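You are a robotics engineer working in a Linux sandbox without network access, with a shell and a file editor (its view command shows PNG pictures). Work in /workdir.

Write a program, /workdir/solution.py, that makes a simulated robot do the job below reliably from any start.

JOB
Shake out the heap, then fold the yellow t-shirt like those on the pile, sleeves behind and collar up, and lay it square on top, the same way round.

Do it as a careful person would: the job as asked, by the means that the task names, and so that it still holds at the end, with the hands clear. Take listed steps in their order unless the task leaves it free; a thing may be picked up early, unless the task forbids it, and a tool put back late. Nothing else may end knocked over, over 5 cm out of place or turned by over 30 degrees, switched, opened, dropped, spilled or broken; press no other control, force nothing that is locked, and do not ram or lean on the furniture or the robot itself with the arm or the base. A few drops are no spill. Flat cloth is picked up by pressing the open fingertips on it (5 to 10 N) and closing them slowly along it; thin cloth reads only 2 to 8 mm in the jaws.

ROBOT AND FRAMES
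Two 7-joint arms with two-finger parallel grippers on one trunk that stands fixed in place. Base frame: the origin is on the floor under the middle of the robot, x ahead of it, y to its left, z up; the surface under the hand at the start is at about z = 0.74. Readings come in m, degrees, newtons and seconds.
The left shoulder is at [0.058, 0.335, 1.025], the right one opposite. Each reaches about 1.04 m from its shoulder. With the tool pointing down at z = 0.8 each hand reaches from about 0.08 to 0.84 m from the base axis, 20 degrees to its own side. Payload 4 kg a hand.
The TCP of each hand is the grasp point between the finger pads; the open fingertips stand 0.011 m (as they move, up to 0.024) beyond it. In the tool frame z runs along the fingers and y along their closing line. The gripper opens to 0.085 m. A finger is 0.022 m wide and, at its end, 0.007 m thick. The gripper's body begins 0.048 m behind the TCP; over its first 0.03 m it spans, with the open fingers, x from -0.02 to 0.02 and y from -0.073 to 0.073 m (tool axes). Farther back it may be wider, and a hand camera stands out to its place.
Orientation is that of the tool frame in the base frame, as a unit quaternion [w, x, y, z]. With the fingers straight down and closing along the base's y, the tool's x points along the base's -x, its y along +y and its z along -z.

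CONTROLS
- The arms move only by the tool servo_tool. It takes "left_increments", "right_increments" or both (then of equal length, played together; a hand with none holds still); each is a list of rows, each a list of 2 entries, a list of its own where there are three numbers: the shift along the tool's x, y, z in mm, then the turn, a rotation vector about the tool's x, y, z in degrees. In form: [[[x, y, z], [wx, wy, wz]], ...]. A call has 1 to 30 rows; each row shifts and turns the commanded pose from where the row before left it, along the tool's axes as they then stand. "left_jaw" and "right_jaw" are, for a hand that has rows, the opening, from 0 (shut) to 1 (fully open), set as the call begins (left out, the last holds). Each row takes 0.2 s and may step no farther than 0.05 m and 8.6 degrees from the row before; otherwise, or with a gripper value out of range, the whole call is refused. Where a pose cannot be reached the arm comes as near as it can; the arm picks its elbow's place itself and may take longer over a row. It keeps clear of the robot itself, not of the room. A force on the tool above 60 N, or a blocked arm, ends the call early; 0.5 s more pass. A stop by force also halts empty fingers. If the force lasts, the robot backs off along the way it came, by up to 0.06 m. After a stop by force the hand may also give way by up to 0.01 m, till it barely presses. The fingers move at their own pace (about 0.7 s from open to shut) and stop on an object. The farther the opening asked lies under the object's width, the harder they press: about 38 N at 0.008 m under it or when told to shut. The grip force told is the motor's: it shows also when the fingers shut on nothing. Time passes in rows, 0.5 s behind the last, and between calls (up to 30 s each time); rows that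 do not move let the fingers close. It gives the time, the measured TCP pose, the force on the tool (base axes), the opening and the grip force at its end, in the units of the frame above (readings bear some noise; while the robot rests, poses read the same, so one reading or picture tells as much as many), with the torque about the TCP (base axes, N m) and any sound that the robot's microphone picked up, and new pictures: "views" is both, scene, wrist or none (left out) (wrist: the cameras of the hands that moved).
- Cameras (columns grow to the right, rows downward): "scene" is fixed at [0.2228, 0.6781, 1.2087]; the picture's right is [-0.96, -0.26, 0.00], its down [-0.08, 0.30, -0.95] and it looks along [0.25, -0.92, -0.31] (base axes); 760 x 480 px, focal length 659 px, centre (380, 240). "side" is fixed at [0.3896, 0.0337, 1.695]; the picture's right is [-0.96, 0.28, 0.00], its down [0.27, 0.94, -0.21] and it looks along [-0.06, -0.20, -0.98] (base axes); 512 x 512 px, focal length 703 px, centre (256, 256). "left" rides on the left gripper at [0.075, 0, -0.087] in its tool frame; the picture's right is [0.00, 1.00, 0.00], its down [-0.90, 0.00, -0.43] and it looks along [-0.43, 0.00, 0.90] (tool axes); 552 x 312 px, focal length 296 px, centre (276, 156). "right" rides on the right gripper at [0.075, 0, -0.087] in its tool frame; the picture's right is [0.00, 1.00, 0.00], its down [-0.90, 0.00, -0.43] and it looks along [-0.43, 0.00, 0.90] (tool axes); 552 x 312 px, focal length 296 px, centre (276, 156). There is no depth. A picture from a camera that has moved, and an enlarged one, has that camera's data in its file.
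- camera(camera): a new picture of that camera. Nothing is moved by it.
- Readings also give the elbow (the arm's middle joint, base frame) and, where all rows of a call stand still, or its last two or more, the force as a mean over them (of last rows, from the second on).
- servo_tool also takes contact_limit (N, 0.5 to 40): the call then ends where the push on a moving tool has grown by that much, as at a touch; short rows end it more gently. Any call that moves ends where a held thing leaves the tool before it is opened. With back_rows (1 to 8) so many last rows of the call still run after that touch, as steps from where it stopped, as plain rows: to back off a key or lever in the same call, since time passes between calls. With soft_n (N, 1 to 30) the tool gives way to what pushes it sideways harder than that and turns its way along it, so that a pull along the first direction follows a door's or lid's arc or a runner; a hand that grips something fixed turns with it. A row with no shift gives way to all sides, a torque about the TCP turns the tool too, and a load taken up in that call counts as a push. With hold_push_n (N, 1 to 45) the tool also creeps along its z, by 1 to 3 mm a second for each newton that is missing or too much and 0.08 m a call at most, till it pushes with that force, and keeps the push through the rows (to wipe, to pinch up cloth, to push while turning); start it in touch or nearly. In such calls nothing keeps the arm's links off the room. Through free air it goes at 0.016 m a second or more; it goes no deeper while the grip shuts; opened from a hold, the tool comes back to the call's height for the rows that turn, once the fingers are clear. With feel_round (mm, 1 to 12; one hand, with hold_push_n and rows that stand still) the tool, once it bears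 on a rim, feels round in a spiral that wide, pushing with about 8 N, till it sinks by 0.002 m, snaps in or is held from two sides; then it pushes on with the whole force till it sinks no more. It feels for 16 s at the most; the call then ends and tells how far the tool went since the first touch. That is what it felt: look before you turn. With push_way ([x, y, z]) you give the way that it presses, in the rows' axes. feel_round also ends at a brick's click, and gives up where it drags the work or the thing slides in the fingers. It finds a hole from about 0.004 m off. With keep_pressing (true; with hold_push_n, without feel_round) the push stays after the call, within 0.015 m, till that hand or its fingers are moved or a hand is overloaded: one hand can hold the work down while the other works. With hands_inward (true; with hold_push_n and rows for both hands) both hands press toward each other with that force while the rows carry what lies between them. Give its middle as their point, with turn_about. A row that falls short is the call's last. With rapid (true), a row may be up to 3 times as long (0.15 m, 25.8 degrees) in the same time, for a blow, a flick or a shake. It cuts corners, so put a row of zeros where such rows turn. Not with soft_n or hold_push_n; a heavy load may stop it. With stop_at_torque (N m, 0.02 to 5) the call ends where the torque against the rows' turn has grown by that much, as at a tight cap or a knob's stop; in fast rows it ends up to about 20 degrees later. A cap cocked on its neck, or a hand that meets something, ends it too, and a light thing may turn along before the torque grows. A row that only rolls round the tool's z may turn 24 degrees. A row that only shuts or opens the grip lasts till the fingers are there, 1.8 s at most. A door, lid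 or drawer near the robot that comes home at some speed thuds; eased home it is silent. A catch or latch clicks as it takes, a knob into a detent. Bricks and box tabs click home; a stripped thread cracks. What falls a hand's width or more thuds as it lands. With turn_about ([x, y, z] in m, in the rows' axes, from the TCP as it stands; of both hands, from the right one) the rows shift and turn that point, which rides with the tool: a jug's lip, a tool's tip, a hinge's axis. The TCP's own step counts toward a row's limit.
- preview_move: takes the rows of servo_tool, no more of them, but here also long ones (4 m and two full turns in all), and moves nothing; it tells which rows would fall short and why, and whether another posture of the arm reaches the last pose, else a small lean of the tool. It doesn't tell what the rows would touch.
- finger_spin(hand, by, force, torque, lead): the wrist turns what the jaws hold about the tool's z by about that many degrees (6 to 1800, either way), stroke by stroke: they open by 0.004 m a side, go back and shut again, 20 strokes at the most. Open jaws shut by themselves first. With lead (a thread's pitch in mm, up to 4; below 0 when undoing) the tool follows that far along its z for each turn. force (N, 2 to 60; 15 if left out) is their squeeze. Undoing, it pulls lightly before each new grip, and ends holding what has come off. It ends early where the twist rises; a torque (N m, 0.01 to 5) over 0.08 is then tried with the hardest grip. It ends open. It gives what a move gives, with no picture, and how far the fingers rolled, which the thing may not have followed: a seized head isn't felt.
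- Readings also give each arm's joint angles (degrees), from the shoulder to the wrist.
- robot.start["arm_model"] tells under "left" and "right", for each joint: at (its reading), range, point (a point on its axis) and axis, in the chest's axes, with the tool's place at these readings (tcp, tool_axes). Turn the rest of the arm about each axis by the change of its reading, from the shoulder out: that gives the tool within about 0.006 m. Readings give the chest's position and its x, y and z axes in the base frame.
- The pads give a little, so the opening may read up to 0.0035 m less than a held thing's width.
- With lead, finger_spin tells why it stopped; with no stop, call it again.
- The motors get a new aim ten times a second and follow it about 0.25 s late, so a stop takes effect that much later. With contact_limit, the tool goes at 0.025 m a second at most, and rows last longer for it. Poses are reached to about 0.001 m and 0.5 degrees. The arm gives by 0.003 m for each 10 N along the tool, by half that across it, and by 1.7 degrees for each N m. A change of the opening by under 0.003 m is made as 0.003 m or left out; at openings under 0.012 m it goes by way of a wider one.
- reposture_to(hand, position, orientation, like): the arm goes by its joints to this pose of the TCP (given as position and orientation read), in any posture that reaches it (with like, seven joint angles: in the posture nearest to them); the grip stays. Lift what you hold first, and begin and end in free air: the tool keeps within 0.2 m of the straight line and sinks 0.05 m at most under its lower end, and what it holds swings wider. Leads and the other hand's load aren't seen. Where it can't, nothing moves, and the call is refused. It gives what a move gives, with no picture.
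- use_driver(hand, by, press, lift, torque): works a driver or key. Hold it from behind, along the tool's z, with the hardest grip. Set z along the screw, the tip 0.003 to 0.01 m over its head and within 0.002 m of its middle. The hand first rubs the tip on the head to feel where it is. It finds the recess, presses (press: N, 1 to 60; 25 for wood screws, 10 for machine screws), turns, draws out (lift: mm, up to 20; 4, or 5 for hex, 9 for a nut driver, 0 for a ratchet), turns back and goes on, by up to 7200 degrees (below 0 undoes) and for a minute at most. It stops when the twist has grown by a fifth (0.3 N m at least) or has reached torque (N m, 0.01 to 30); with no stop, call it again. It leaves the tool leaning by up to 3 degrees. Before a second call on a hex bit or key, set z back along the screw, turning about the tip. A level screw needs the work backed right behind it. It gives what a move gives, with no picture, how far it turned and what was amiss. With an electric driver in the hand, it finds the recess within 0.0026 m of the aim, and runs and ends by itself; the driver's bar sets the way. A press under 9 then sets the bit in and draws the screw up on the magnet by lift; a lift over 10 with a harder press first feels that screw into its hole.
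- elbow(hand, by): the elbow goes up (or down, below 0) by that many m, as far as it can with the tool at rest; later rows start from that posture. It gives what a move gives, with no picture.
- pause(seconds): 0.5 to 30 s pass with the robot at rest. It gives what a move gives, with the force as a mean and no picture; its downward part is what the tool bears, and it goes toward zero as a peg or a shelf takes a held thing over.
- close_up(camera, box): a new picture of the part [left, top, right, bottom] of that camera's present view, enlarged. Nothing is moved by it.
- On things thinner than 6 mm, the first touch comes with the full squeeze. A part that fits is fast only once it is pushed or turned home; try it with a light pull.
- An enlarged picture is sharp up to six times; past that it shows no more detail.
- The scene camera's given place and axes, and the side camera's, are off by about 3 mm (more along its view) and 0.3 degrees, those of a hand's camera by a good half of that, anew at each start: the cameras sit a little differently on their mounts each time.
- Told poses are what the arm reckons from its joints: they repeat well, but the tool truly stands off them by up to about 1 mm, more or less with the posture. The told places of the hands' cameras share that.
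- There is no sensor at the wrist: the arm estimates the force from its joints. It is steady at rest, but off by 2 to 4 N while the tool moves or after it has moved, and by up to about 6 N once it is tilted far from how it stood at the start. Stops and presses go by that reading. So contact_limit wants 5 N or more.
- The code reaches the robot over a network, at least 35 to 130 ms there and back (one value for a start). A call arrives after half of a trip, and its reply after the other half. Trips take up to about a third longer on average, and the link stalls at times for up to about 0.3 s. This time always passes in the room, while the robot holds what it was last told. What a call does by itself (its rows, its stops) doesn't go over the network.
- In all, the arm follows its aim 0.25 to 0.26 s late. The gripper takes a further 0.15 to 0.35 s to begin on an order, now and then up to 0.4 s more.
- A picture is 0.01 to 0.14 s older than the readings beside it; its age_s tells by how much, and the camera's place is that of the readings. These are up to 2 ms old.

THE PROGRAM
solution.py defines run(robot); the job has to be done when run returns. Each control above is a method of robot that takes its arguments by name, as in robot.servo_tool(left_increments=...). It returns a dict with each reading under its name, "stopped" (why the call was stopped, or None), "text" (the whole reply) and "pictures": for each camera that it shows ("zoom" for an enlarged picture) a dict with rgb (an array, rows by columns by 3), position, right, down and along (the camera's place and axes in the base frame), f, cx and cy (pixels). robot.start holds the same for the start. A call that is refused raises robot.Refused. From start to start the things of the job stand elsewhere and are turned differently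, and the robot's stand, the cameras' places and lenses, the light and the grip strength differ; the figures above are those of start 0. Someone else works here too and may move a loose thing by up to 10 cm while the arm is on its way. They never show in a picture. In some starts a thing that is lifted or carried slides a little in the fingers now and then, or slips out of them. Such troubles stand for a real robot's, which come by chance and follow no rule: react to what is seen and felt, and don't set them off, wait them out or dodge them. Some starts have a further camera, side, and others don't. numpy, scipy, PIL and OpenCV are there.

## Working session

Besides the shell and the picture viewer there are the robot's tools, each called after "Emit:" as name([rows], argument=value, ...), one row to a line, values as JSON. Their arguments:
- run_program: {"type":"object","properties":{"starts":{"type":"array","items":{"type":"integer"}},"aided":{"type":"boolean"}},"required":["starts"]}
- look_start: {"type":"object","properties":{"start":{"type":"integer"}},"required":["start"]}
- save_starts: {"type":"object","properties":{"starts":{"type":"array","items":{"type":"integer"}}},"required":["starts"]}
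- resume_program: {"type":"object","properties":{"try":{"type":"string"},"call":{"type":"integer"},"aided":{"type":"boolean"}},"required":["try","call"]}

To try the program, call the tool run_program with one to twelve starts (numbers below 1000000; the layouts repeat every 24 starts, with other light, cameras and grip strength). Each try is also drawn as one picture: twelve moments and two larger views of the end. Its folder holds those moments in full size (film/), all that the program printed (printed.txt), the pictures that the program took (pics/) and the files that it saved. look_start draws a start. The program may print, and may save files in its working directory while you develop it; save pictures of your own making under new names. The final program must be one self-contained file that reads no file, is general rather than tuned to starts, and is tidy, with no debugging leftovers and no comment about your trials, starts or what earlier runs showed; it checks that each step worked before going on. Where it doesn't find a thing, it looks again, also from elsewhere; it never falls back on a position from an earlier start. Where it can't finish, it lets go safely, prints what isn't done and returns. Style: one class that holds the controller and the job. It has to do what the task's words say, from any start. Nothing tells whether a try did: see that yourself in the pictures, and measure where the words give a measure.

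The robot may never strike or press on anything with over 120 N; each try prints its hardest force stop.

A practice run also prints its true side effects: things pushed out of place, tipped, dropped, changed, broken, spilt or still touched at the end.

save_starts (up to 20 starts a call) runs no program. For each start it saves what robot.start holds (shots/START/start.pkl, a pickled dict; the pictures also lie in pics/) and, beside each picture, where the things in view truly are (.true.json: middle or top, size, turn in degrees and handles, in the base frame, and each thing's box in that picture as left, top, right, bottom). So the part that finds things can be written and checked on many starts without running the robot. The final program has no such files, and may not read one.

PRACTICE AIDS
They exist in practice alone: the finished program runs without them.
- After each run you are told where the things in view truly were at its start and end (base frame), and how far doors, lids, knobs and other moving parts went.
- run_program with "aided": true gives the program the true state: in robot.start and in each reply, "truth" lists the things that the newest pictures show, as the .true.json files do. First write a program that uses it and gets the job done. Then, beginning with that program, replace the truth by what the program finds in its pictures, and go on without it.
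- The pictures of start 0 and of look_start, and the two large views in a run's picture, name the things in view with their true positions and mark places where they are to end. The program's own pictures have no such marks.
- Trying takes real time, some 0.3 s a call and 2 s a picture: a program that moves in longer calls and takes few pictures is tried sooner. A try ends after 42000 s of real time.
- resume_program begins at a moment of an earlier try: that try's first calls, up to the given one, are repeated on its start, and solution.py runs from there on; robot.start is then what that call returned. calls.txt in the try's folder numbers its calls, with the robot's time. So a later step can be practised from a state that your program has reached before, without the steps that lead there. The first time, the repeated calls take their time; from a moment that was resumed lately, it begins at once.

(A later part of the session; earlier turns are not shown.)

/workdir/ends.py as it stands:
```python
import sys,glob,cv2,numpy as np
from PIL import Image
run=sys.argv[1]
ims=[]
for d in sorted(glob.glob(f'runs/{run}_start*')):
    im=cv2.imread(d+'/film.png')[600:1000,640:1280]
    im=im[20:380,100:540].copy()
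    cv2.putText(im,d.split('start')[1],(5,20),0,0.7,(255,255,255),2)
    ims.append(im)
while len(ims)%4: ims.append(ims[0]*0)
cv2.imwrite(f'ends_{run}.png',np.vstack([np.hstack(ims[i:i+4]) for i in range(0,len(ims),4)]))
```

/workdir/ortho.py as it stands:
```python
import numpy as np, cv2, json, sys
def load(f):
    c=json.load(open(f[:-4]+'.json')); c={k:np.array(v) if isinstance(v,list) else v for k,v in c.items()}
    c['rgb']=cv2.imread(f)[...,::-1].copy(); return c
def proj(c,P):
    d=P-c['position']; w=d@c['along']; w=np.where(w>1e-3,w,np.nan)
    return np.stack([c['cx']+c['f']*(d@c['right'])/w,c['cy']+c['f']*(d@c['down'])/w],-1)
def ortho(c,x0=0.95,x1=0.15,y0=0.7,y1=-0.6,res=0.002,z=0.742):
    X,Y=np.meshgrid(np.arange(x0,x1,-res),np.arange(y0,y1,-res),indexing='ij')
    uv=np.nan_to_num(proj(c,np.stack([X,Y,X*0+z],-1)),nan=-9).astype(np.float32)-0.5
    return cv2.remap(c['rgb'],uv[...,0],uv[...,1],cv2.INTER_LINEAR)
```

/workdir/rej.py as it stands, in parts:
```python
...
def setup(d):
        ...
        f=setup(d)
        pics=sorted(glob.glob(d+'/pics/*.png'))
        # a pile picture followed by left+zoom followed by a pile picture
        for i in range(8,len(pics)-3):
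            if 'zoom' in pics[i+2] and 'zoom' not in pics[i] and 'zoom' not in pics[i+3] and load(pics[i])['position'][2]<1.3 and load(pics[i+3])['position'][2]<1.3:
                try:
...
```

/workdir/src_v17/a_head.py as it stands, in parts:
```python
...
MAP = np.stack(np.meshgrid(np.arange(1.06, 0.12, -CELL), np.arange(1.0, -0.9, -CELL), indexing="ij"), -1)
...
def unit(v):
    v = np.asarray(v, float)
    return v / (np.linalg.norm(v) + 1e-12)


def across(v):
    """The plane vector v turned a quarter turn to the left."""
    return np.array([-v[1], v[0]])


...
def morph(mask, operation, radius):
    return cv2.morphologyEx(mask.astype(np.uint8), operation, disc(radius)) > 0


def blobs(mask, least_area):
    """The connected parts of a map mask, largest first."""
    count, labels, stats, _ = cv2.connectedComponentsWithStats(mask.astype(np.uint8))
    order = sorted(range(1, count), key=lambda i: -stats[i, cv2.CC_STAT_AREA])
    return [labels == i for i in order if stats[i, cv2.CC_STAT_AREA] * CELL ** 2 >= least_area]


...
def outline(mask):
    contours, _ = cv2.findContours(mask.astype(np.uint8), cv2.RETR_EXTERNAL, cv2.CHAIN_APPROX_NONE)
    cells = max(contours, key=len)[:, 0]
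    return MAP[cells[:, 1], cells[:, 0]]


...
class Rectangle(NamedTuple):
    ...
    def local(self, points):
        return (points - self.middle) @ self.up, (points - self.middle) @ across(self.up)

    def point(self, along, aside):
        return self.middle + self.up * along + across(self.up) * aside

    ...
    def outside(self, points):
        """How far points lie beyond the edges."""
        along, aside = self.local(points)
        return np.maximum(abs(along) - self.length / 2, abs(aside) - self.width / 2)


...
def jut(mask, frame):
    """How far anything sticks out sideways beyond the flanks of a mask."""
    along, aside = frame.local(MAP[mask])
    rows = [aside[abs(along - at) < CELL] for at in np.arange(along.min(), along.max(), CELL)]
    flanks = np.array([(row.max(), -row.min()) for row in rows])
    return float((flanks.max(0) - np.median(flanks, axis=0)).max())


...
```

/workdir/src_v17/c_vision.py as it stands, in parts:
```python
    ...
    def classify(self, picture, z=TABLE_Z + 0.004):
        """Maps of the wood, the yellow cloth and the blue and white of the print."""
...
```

```bash
cd /workdir; cmp solution.py final_v2.py && echo same; python3 ends.py 026; timeout 400 python3 rej.py 026 | sed 's/np.float64//g' | cut -c1-260; grep -h -i -E "thud|blocked|would meet" runs/026_start*/calls.txt | cut -c1-200 | head; for s in 3017 3021; do cat runs/026_start$s/printed.txt | tail -4 | cut -c1-200; done
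```

```text
same
026_start3001 114_right.png top 0.783 0.187 x 0.175 {'turn': 3.5, 'waves': 1.03, 'sun_along': 2, 'sun_aside': 2, 'dL': 6, 'dW': 7, 'top': -6, 'bot': 12, 'l': 6, 'r': 1, 'jut': 15, 'smooth': (0.006)}
026_start3005 120_right.png top 0.787 0.187 x 0.174 {'turn': 4.0, 'waves': 1.07, 'sun_along': 2, 'sun_aside': 18, 'dL': 3, 'dW': 22, 'top': -4, 'bot': 7, 'l': 13, 'r': 9, 'jut': 16, 'smooth': (0.016)}
026_start3007 111_right.png top 0.789 0.186 x 0.174 {'turn': -5.8, 'waves': 1.0, 'sun_along': 15, 'sun_aside': -10, 'dL': 20, 'dW': 6, 'top': 6, 'bot': 14, 'l': -6, 'r': 12, 'jut': 13, 'smooth': (0.013)}
026_start3009 114_right.png top 0.785 0.185 x 0.174 {'turn': -5.2, 'waves': 1.05, 'sun_along': 2, 'sun_aside': 2, 'dL': 5, 'dW': 14, 'top': -4, 'bot': 9, 'l': -4, 'r': 18, 'jut': 25, 'smooth': (0.029)}
026_start3009 290_right.png top 0.785 0.185 x 0.174 {'turn': -4.4, 'waves': 1.05, 'sun_along': 16, 'sun_aside': 3, 'dL': 21, 'dW': 12, 'top': 10, 'bot': 11, 'l': 4, 'r': 8, 'jut': 14, 'smooth': (0.025)}
026_start3011 113_right.png top 0.784 0.186 x 0.174 {'turn': -5.0, 'waves': 1.05, 'sun_along': 8, 'sun_aside': 5, 'dL': 5, 'dW': 7, 'top': -4, 'bot': 8, 'l': -5, 'r': 12, 'jut': 14, 'smooth': (0.005)}
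026_start3013 115_right.png top 0.786 0.186 x 0.173 {'turn': 6.7, 'waves': 1.01, 'sun_along': 4, 'sun_aside': 17, 'dL': 14, 'dW': 11, 'top': -2, 'bot': 16, 'l': 15, 'r': -4, 'jut': 17, 'smooth': (0.016)}
026_start3017 112_right.png top 0.787 0.186 x 0.175 {'turn': -7.8, 'waves': 1.05, 'sun_along': -1, 'sun_aside': -5, 'dL': 2, 'dW': 13, 'top': -6, 'bot': 8, 'l': -6, 'r': 19, 'jut': 19, 'smooth': (0.007)}
026_start3017 301_right.png top 0.787 0.186 x 0.175 {'turn': -5.8, 'waves': 1.04, 'sun_along': 17, 'sun_aside': -7, 'dL': 14, 'dW': 12, 'top': 9, 'bot': 5, 'l': -5, 'r': 17, 'jut': 14, 'smooth': (0.01)}
026_start3019 117_right.png top 0.782 0.186 x 0.174 {'turn': -0.5, 'waves': 1.05, 'sun_along': 18, 'sun_aside': -7, 'dL': 11, 'dW': 12, 'top': 11, 'bot': 1, 'l': 2, 'r': 10, 'jut': 9, 'smooth': (0.015)}
026_start3021 115_right.png top 0.784 0.187 x 0.174 {'turn': 9.5, 'waves': 1.14, 'sun_along': -1, 'sun_aside': 10, 'dL': 4, 'dW': 3, 'top': -5, 'bot': 10, 'l': 7, 'r': -4, 'jut': 15, 'smooth': (0.103)}
026_start3021 385_right.png top 0.784 0.187 x 0.174 {'turn': 3.8, 'waves': 1.03, 'sun_along': 7, 'sun_aside': 2, 'dL': 8, 'dW': 16, 'top': 2, 'bot': 6, 'l': 13, 'r': 4, 'jut': 17, 'smooth': (0.026)}
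026_start3023 114_right.png top 0.785 0.188 x 0.174 {'turn': 2.5, 'waves': 1.07, 'sun_along': 19, 'sun_aside': -1, 'dL': 18, 'dW': 24, 'top': 8, 'bot': 10, 'l': 15, 'r': 9, 'jut': 16, 'smooth': (0.009)}
026_start3028 109_right.png top 0.784 0.186 x 0.175 {'turn': -0.4, 'waves': 1.01, 'sun_along': 13, 'sun_aside': 0, 'dL': 8, 'dW': 9, 'top': 2, 'bot': 6, 'l': -4, 'r': 12, 'jut': 12, 'smooth': (0.01)}
026_start3038 132_right.png top 0.786 0.186 x 0.173 {'turn': 2.4, 'waves': 0.96, 'sun_along': 12, 'sun_aside': 6, 'dL': 19, 'dW': 17, 'top': 0, 'bot': 19, 'l': 5, 'r': 13, 'jut': 9, 'smooth': (0.025)}
Attempt 1 did not come off: the shirt does not lie neatly on the pile
Looking at the side anew: a move was cut short
Attempt 1 did not come off: the shirt does not lie neatly on the pile
Shaking out anew: the cloth is not in the fingers
```

View /workdir/ends_026.png

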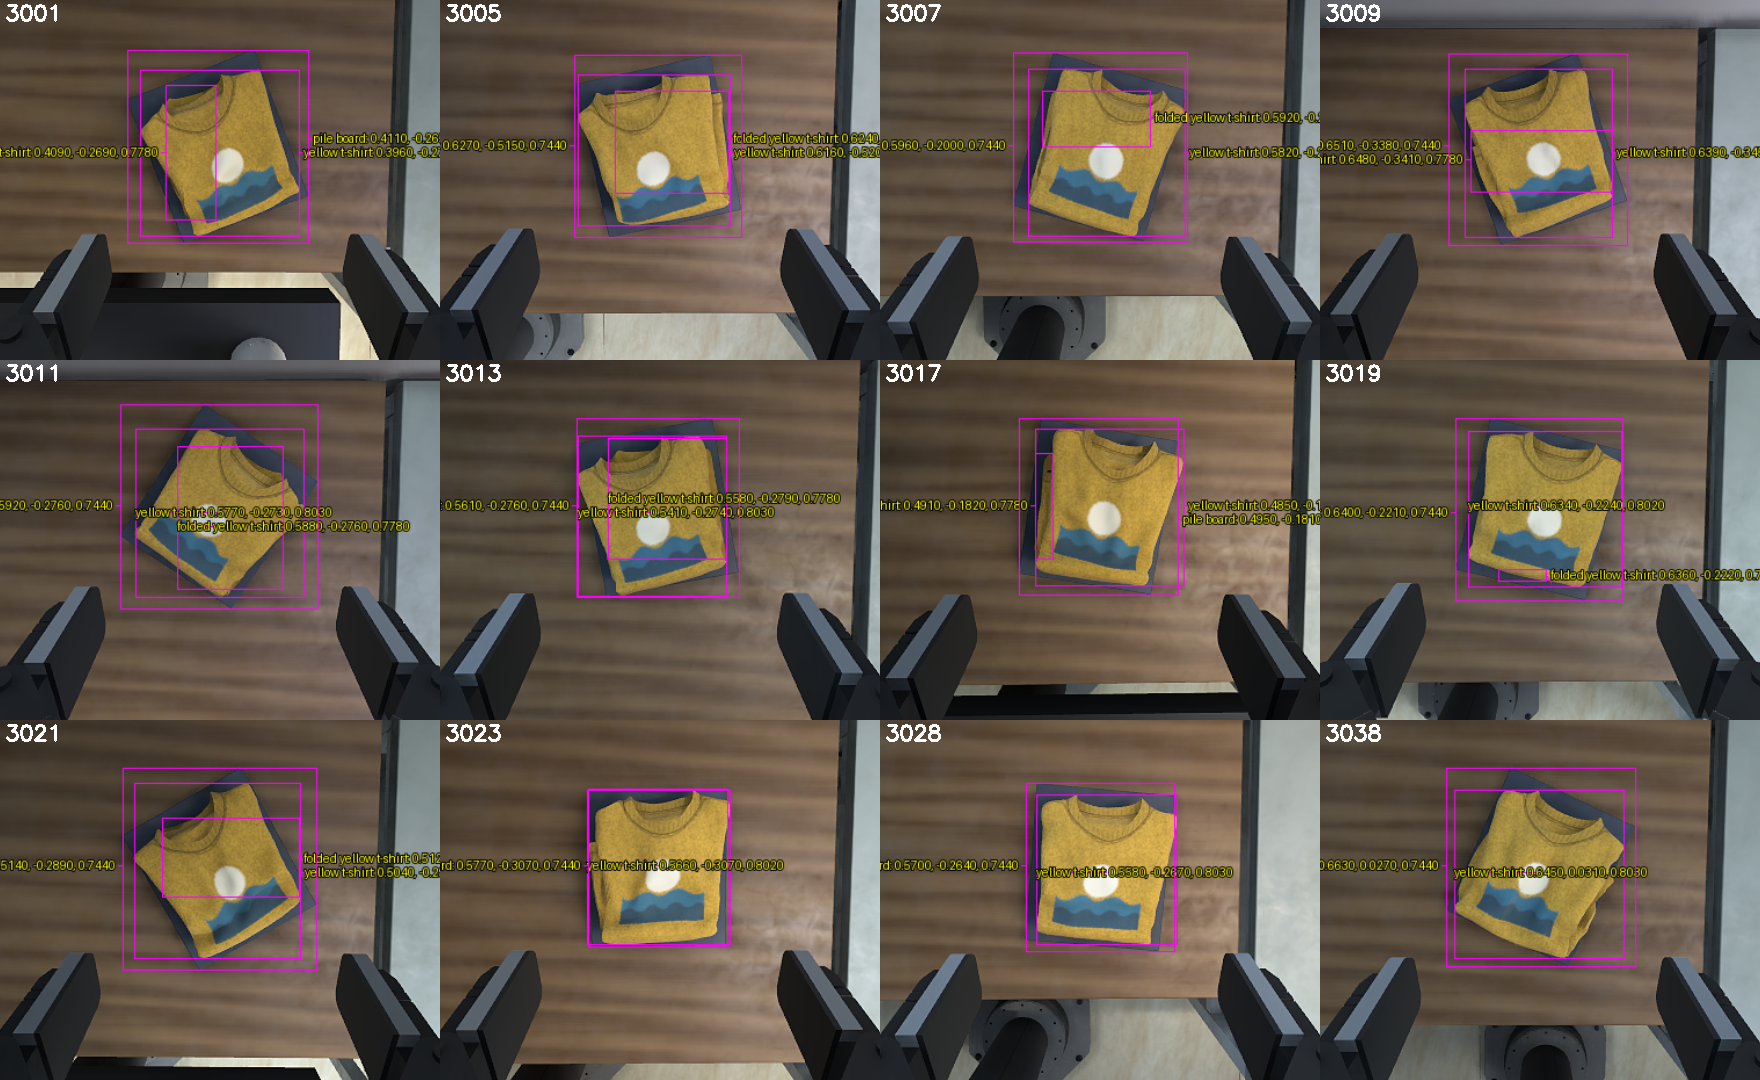

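```bash
cd /workdir; cat > own.py <<'EOF'
import glob,numpy as np,cv2,solution as S
from ortho import load
from rej import setup
ims=[]
for d in sorted(glob.glob('runs/026*')):
    f=setup(d); pics=sorted(glob.glob(d+'/pics/*.png')); pic=load(pics[-1])
    z=f.pile_top+0.01
    cloth=S.blobs(S.morph(f.classify(pic,z)['yellow'],cv2.MORPH_OPEN,0.002),0)[0]
    rim=S.outline(cloth); a,b=f.pile.local(rim)
    sl=[np.polyfit(a[(abs(a)<.07)&(b*s>0)],b[(abs(a)<.07)&(b*s>0)],1)[0] for s in (1,-1)]
    own=f.pile._replace(up=S.unit(f.pile.up+np.mean(sl)*S.across(f.pile.up)))
    a,b=own.local(rim); crease=np.median(a[(a<0)&(abs(b)<.06)])-a.min()
    print(d[-4:],pics[-1].split('/')[-1],'own turn %.1f'%np.degrees(np.arctan(np.mean(sl))),'beyond own flanks %.0f'%(1e3*S.jut(cloth,own)),'beyond own crease %.0f'%(1e3*crease),'| pile frame jut %.0f'%(1e3*S.jut(cloth,f.pile)),'over pile edge %.0f'%(1e3*f.pile.outside(S.MAP[cloth]).max()))
    A,B=np.meshgrid(np.arange(.13,-.13,-.26/440),np.arange(.13,-.13,-.26/440),indexing='ij')
    o=np.dstack([f.pile.point(A[...,None],B[...,None]),np.full(A.shape,z)])-pic['position']; dd=o@pic['along']
    im=cv2.remap(pic['rgb'][...,::-1].copy(),(pic['cx']+pic['f']*(o@pic['right'])/dd-.5).astype('f'),(pic['cy']+pic['f']*(o@pic['down'])/dd-.5).astype('f'),cv2.INTER_CUBIC)
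    k=440/.26
    for m,c in ((0,(0,255,0)),(.015,(0,0,255))):
        w,l=(f.pile.width/2+m)*k,(f.pile.length/2+m)*k; cv2.rectangle(im,(int(220-w),int(220-l)),(int(220+w),int(220+l)),c,1)
    cv2.putText(im,d[-4:],(4,18),0,.6,(255,255,255),2); ims.append(im)
cv2.imwrite('own26.png',np.vstack([np.hstack(ims[i:i+4]) for i in (0,4,8)]))
EOF
timeout 500 python3 own.py; grep -n -i -E "left the tool|cut short|out of reach|stopped" runs/026_start3021/calls.txt runs/026_start3017/calls.txt | cut -c1-260 | head -12
```

```text
3001 114_right.png own turn 1.0 beyond own flanks 12 beyond own crease 1 | pile frame jut 14 over pile edge 11
3005 120_right.png own turn -0.8 beyond own flanks 17 beyond own crease 45 | pile frame jut 16 over pile edge 14
3007 111_right.png own turn -2.3 beyond own flanks 10 beyond own crease 1 | pile frame jut 13 over pile edge 14
3009 290_right.png own turn -3.5 beyond own flanks 9 beyond own crease 5 | pile frame jut 14 over pile edge 11
3011 113_right.png own turn -2.4 beyond own flanks 11 beyond own crease 1 | pile frame jut 14 over pile edge 12
3013 115_right.png own turn 2.9 beyond own flanks 12 beyond own crease 3 | pile frame jut 17 over pile edge 16
3017 301_right.png own turn -4.4 beyond own flanks 9 beyond own crease 5 | pile frame jut 14 over pile edge 18
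3019 117_right.png own turn -0.9 beyond own flanks 11 beyond own crease 2 | pile frame jut 9 over pile edge 11
3021 385_right.png own turn 2.0 beyond own flanks 13 beyond own crease 1 | pile frame jut 17 over pile edge 13
3023 114_right.png own turn -1.7 beyond own flanks 15 beyond own crease 6 | pile frame jut 16 over pile edge 15
3028 109_right.png own turn -3.0 beyond own flanks 10 beyond own crease 2 | pile frame jut 12 over pile edge 12
3038 132_right.png own turn -0.2 beyond own flanks 9 beyond own crease 4 | pile frame jut 9 over pile edge 20
```

View /workdir/own26.png

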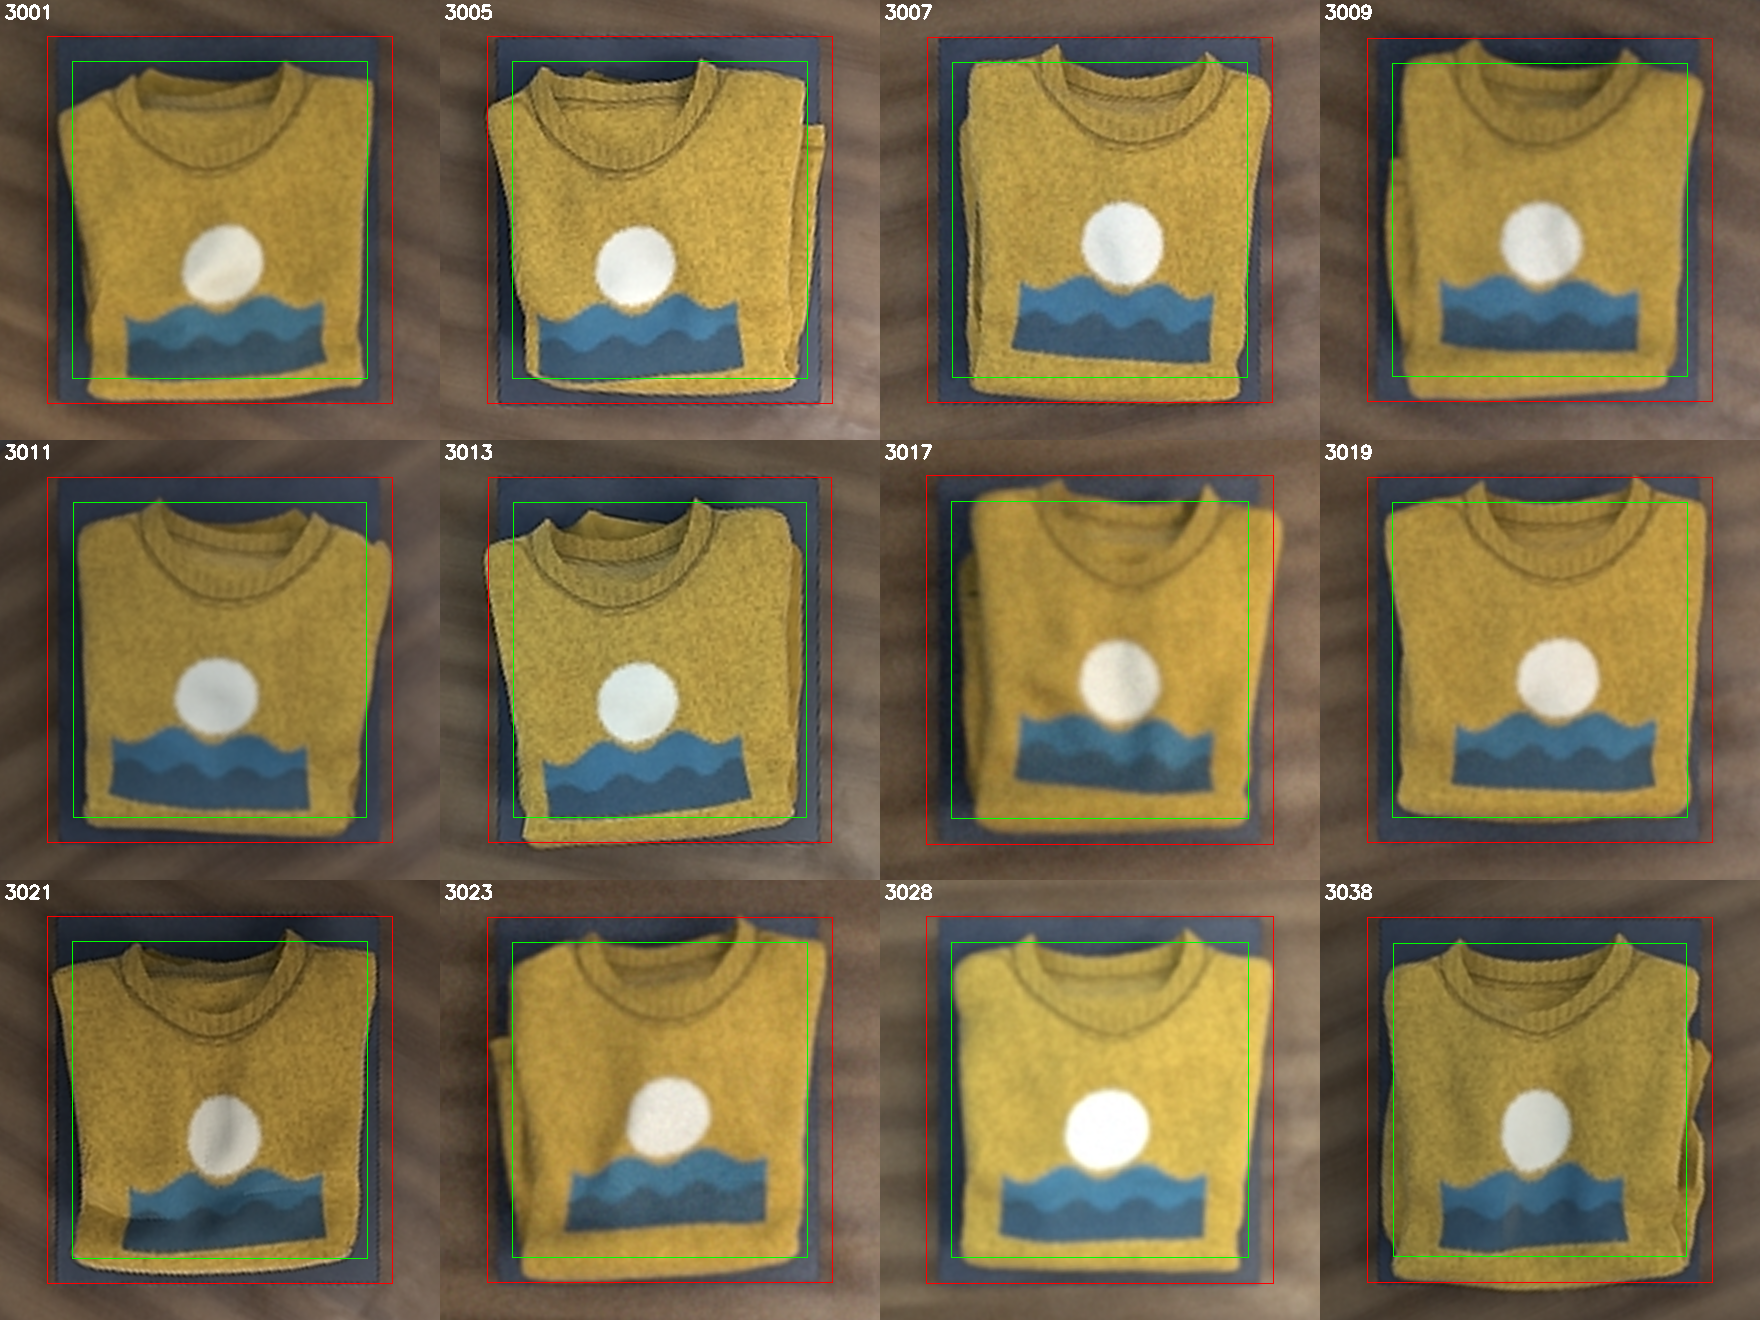

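```bash
cd /workdir && cmp solution.py final_v2.py && echo same && python3 -c "import ast;t=ast.parse(open('solution.py').read());print([ (type(n).__name__, getattr(n,'name','')) for n in t.body if isinstance(n,(ast.ClassDef,ast.FunctionDef))])"; grep -nE "open\(|pickle|truth|imwrite|\.save\(|np\.load" solution.py; wc -l solution.py; ls -t | head -20
```

```text
same
[('ClassDef', 'Setback'), ('ClassDef', 'GiveUp'), ('ClassDef', 'Plan'), ('FunctionDef', 'unit'), ('FunctionDef', 'across'), ('FunctionDef', 'distance'), ('FunctionDef', 'heading'), ('FunctionDef', 'bearing'), ('FunctionDef', 'reach'), ('FunctionDef', 'effort'), ('FunctionDef', 'least_effort'), ('FunctionDef', 'direction'), ('FunctionDef', 'above'), ('FunctionDef', 'disc'), ('FunctionDef', 'morph'), ('FunctionDef', 'blobs'), ('FunctionDef', 'area'), ('FunctionDef', 'cell_of'), ('FunctionDef', 'outline'), ('FunctionDef', 'sample'), ('FunctionDef', 'tip'), ('ClassDef', 'Rectangle'), ('FunctionDef', 'end_of'), ('FunctionDef', 'hem_grips'), ('FunctionDef', 'side_grips'), ('FunctionDef', 'shoulder_grips'), ('FunctionDef', 'jut'), ('FunctionDef', 'fit_rectangle'), ('ClassDef', 'Folder'), ('FunctionDef', 'run')]
1329 solution.py
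own26.png
own.py
ends_026.png
runs
final_v2.py
src_v17
__pycache__
solution.py
fp.py
hm3.py
e36.py
hm2.py
clr.py
e35.py
l14.png
e25.png
r25b.png
r25a.png
ss.py
src_v16
```

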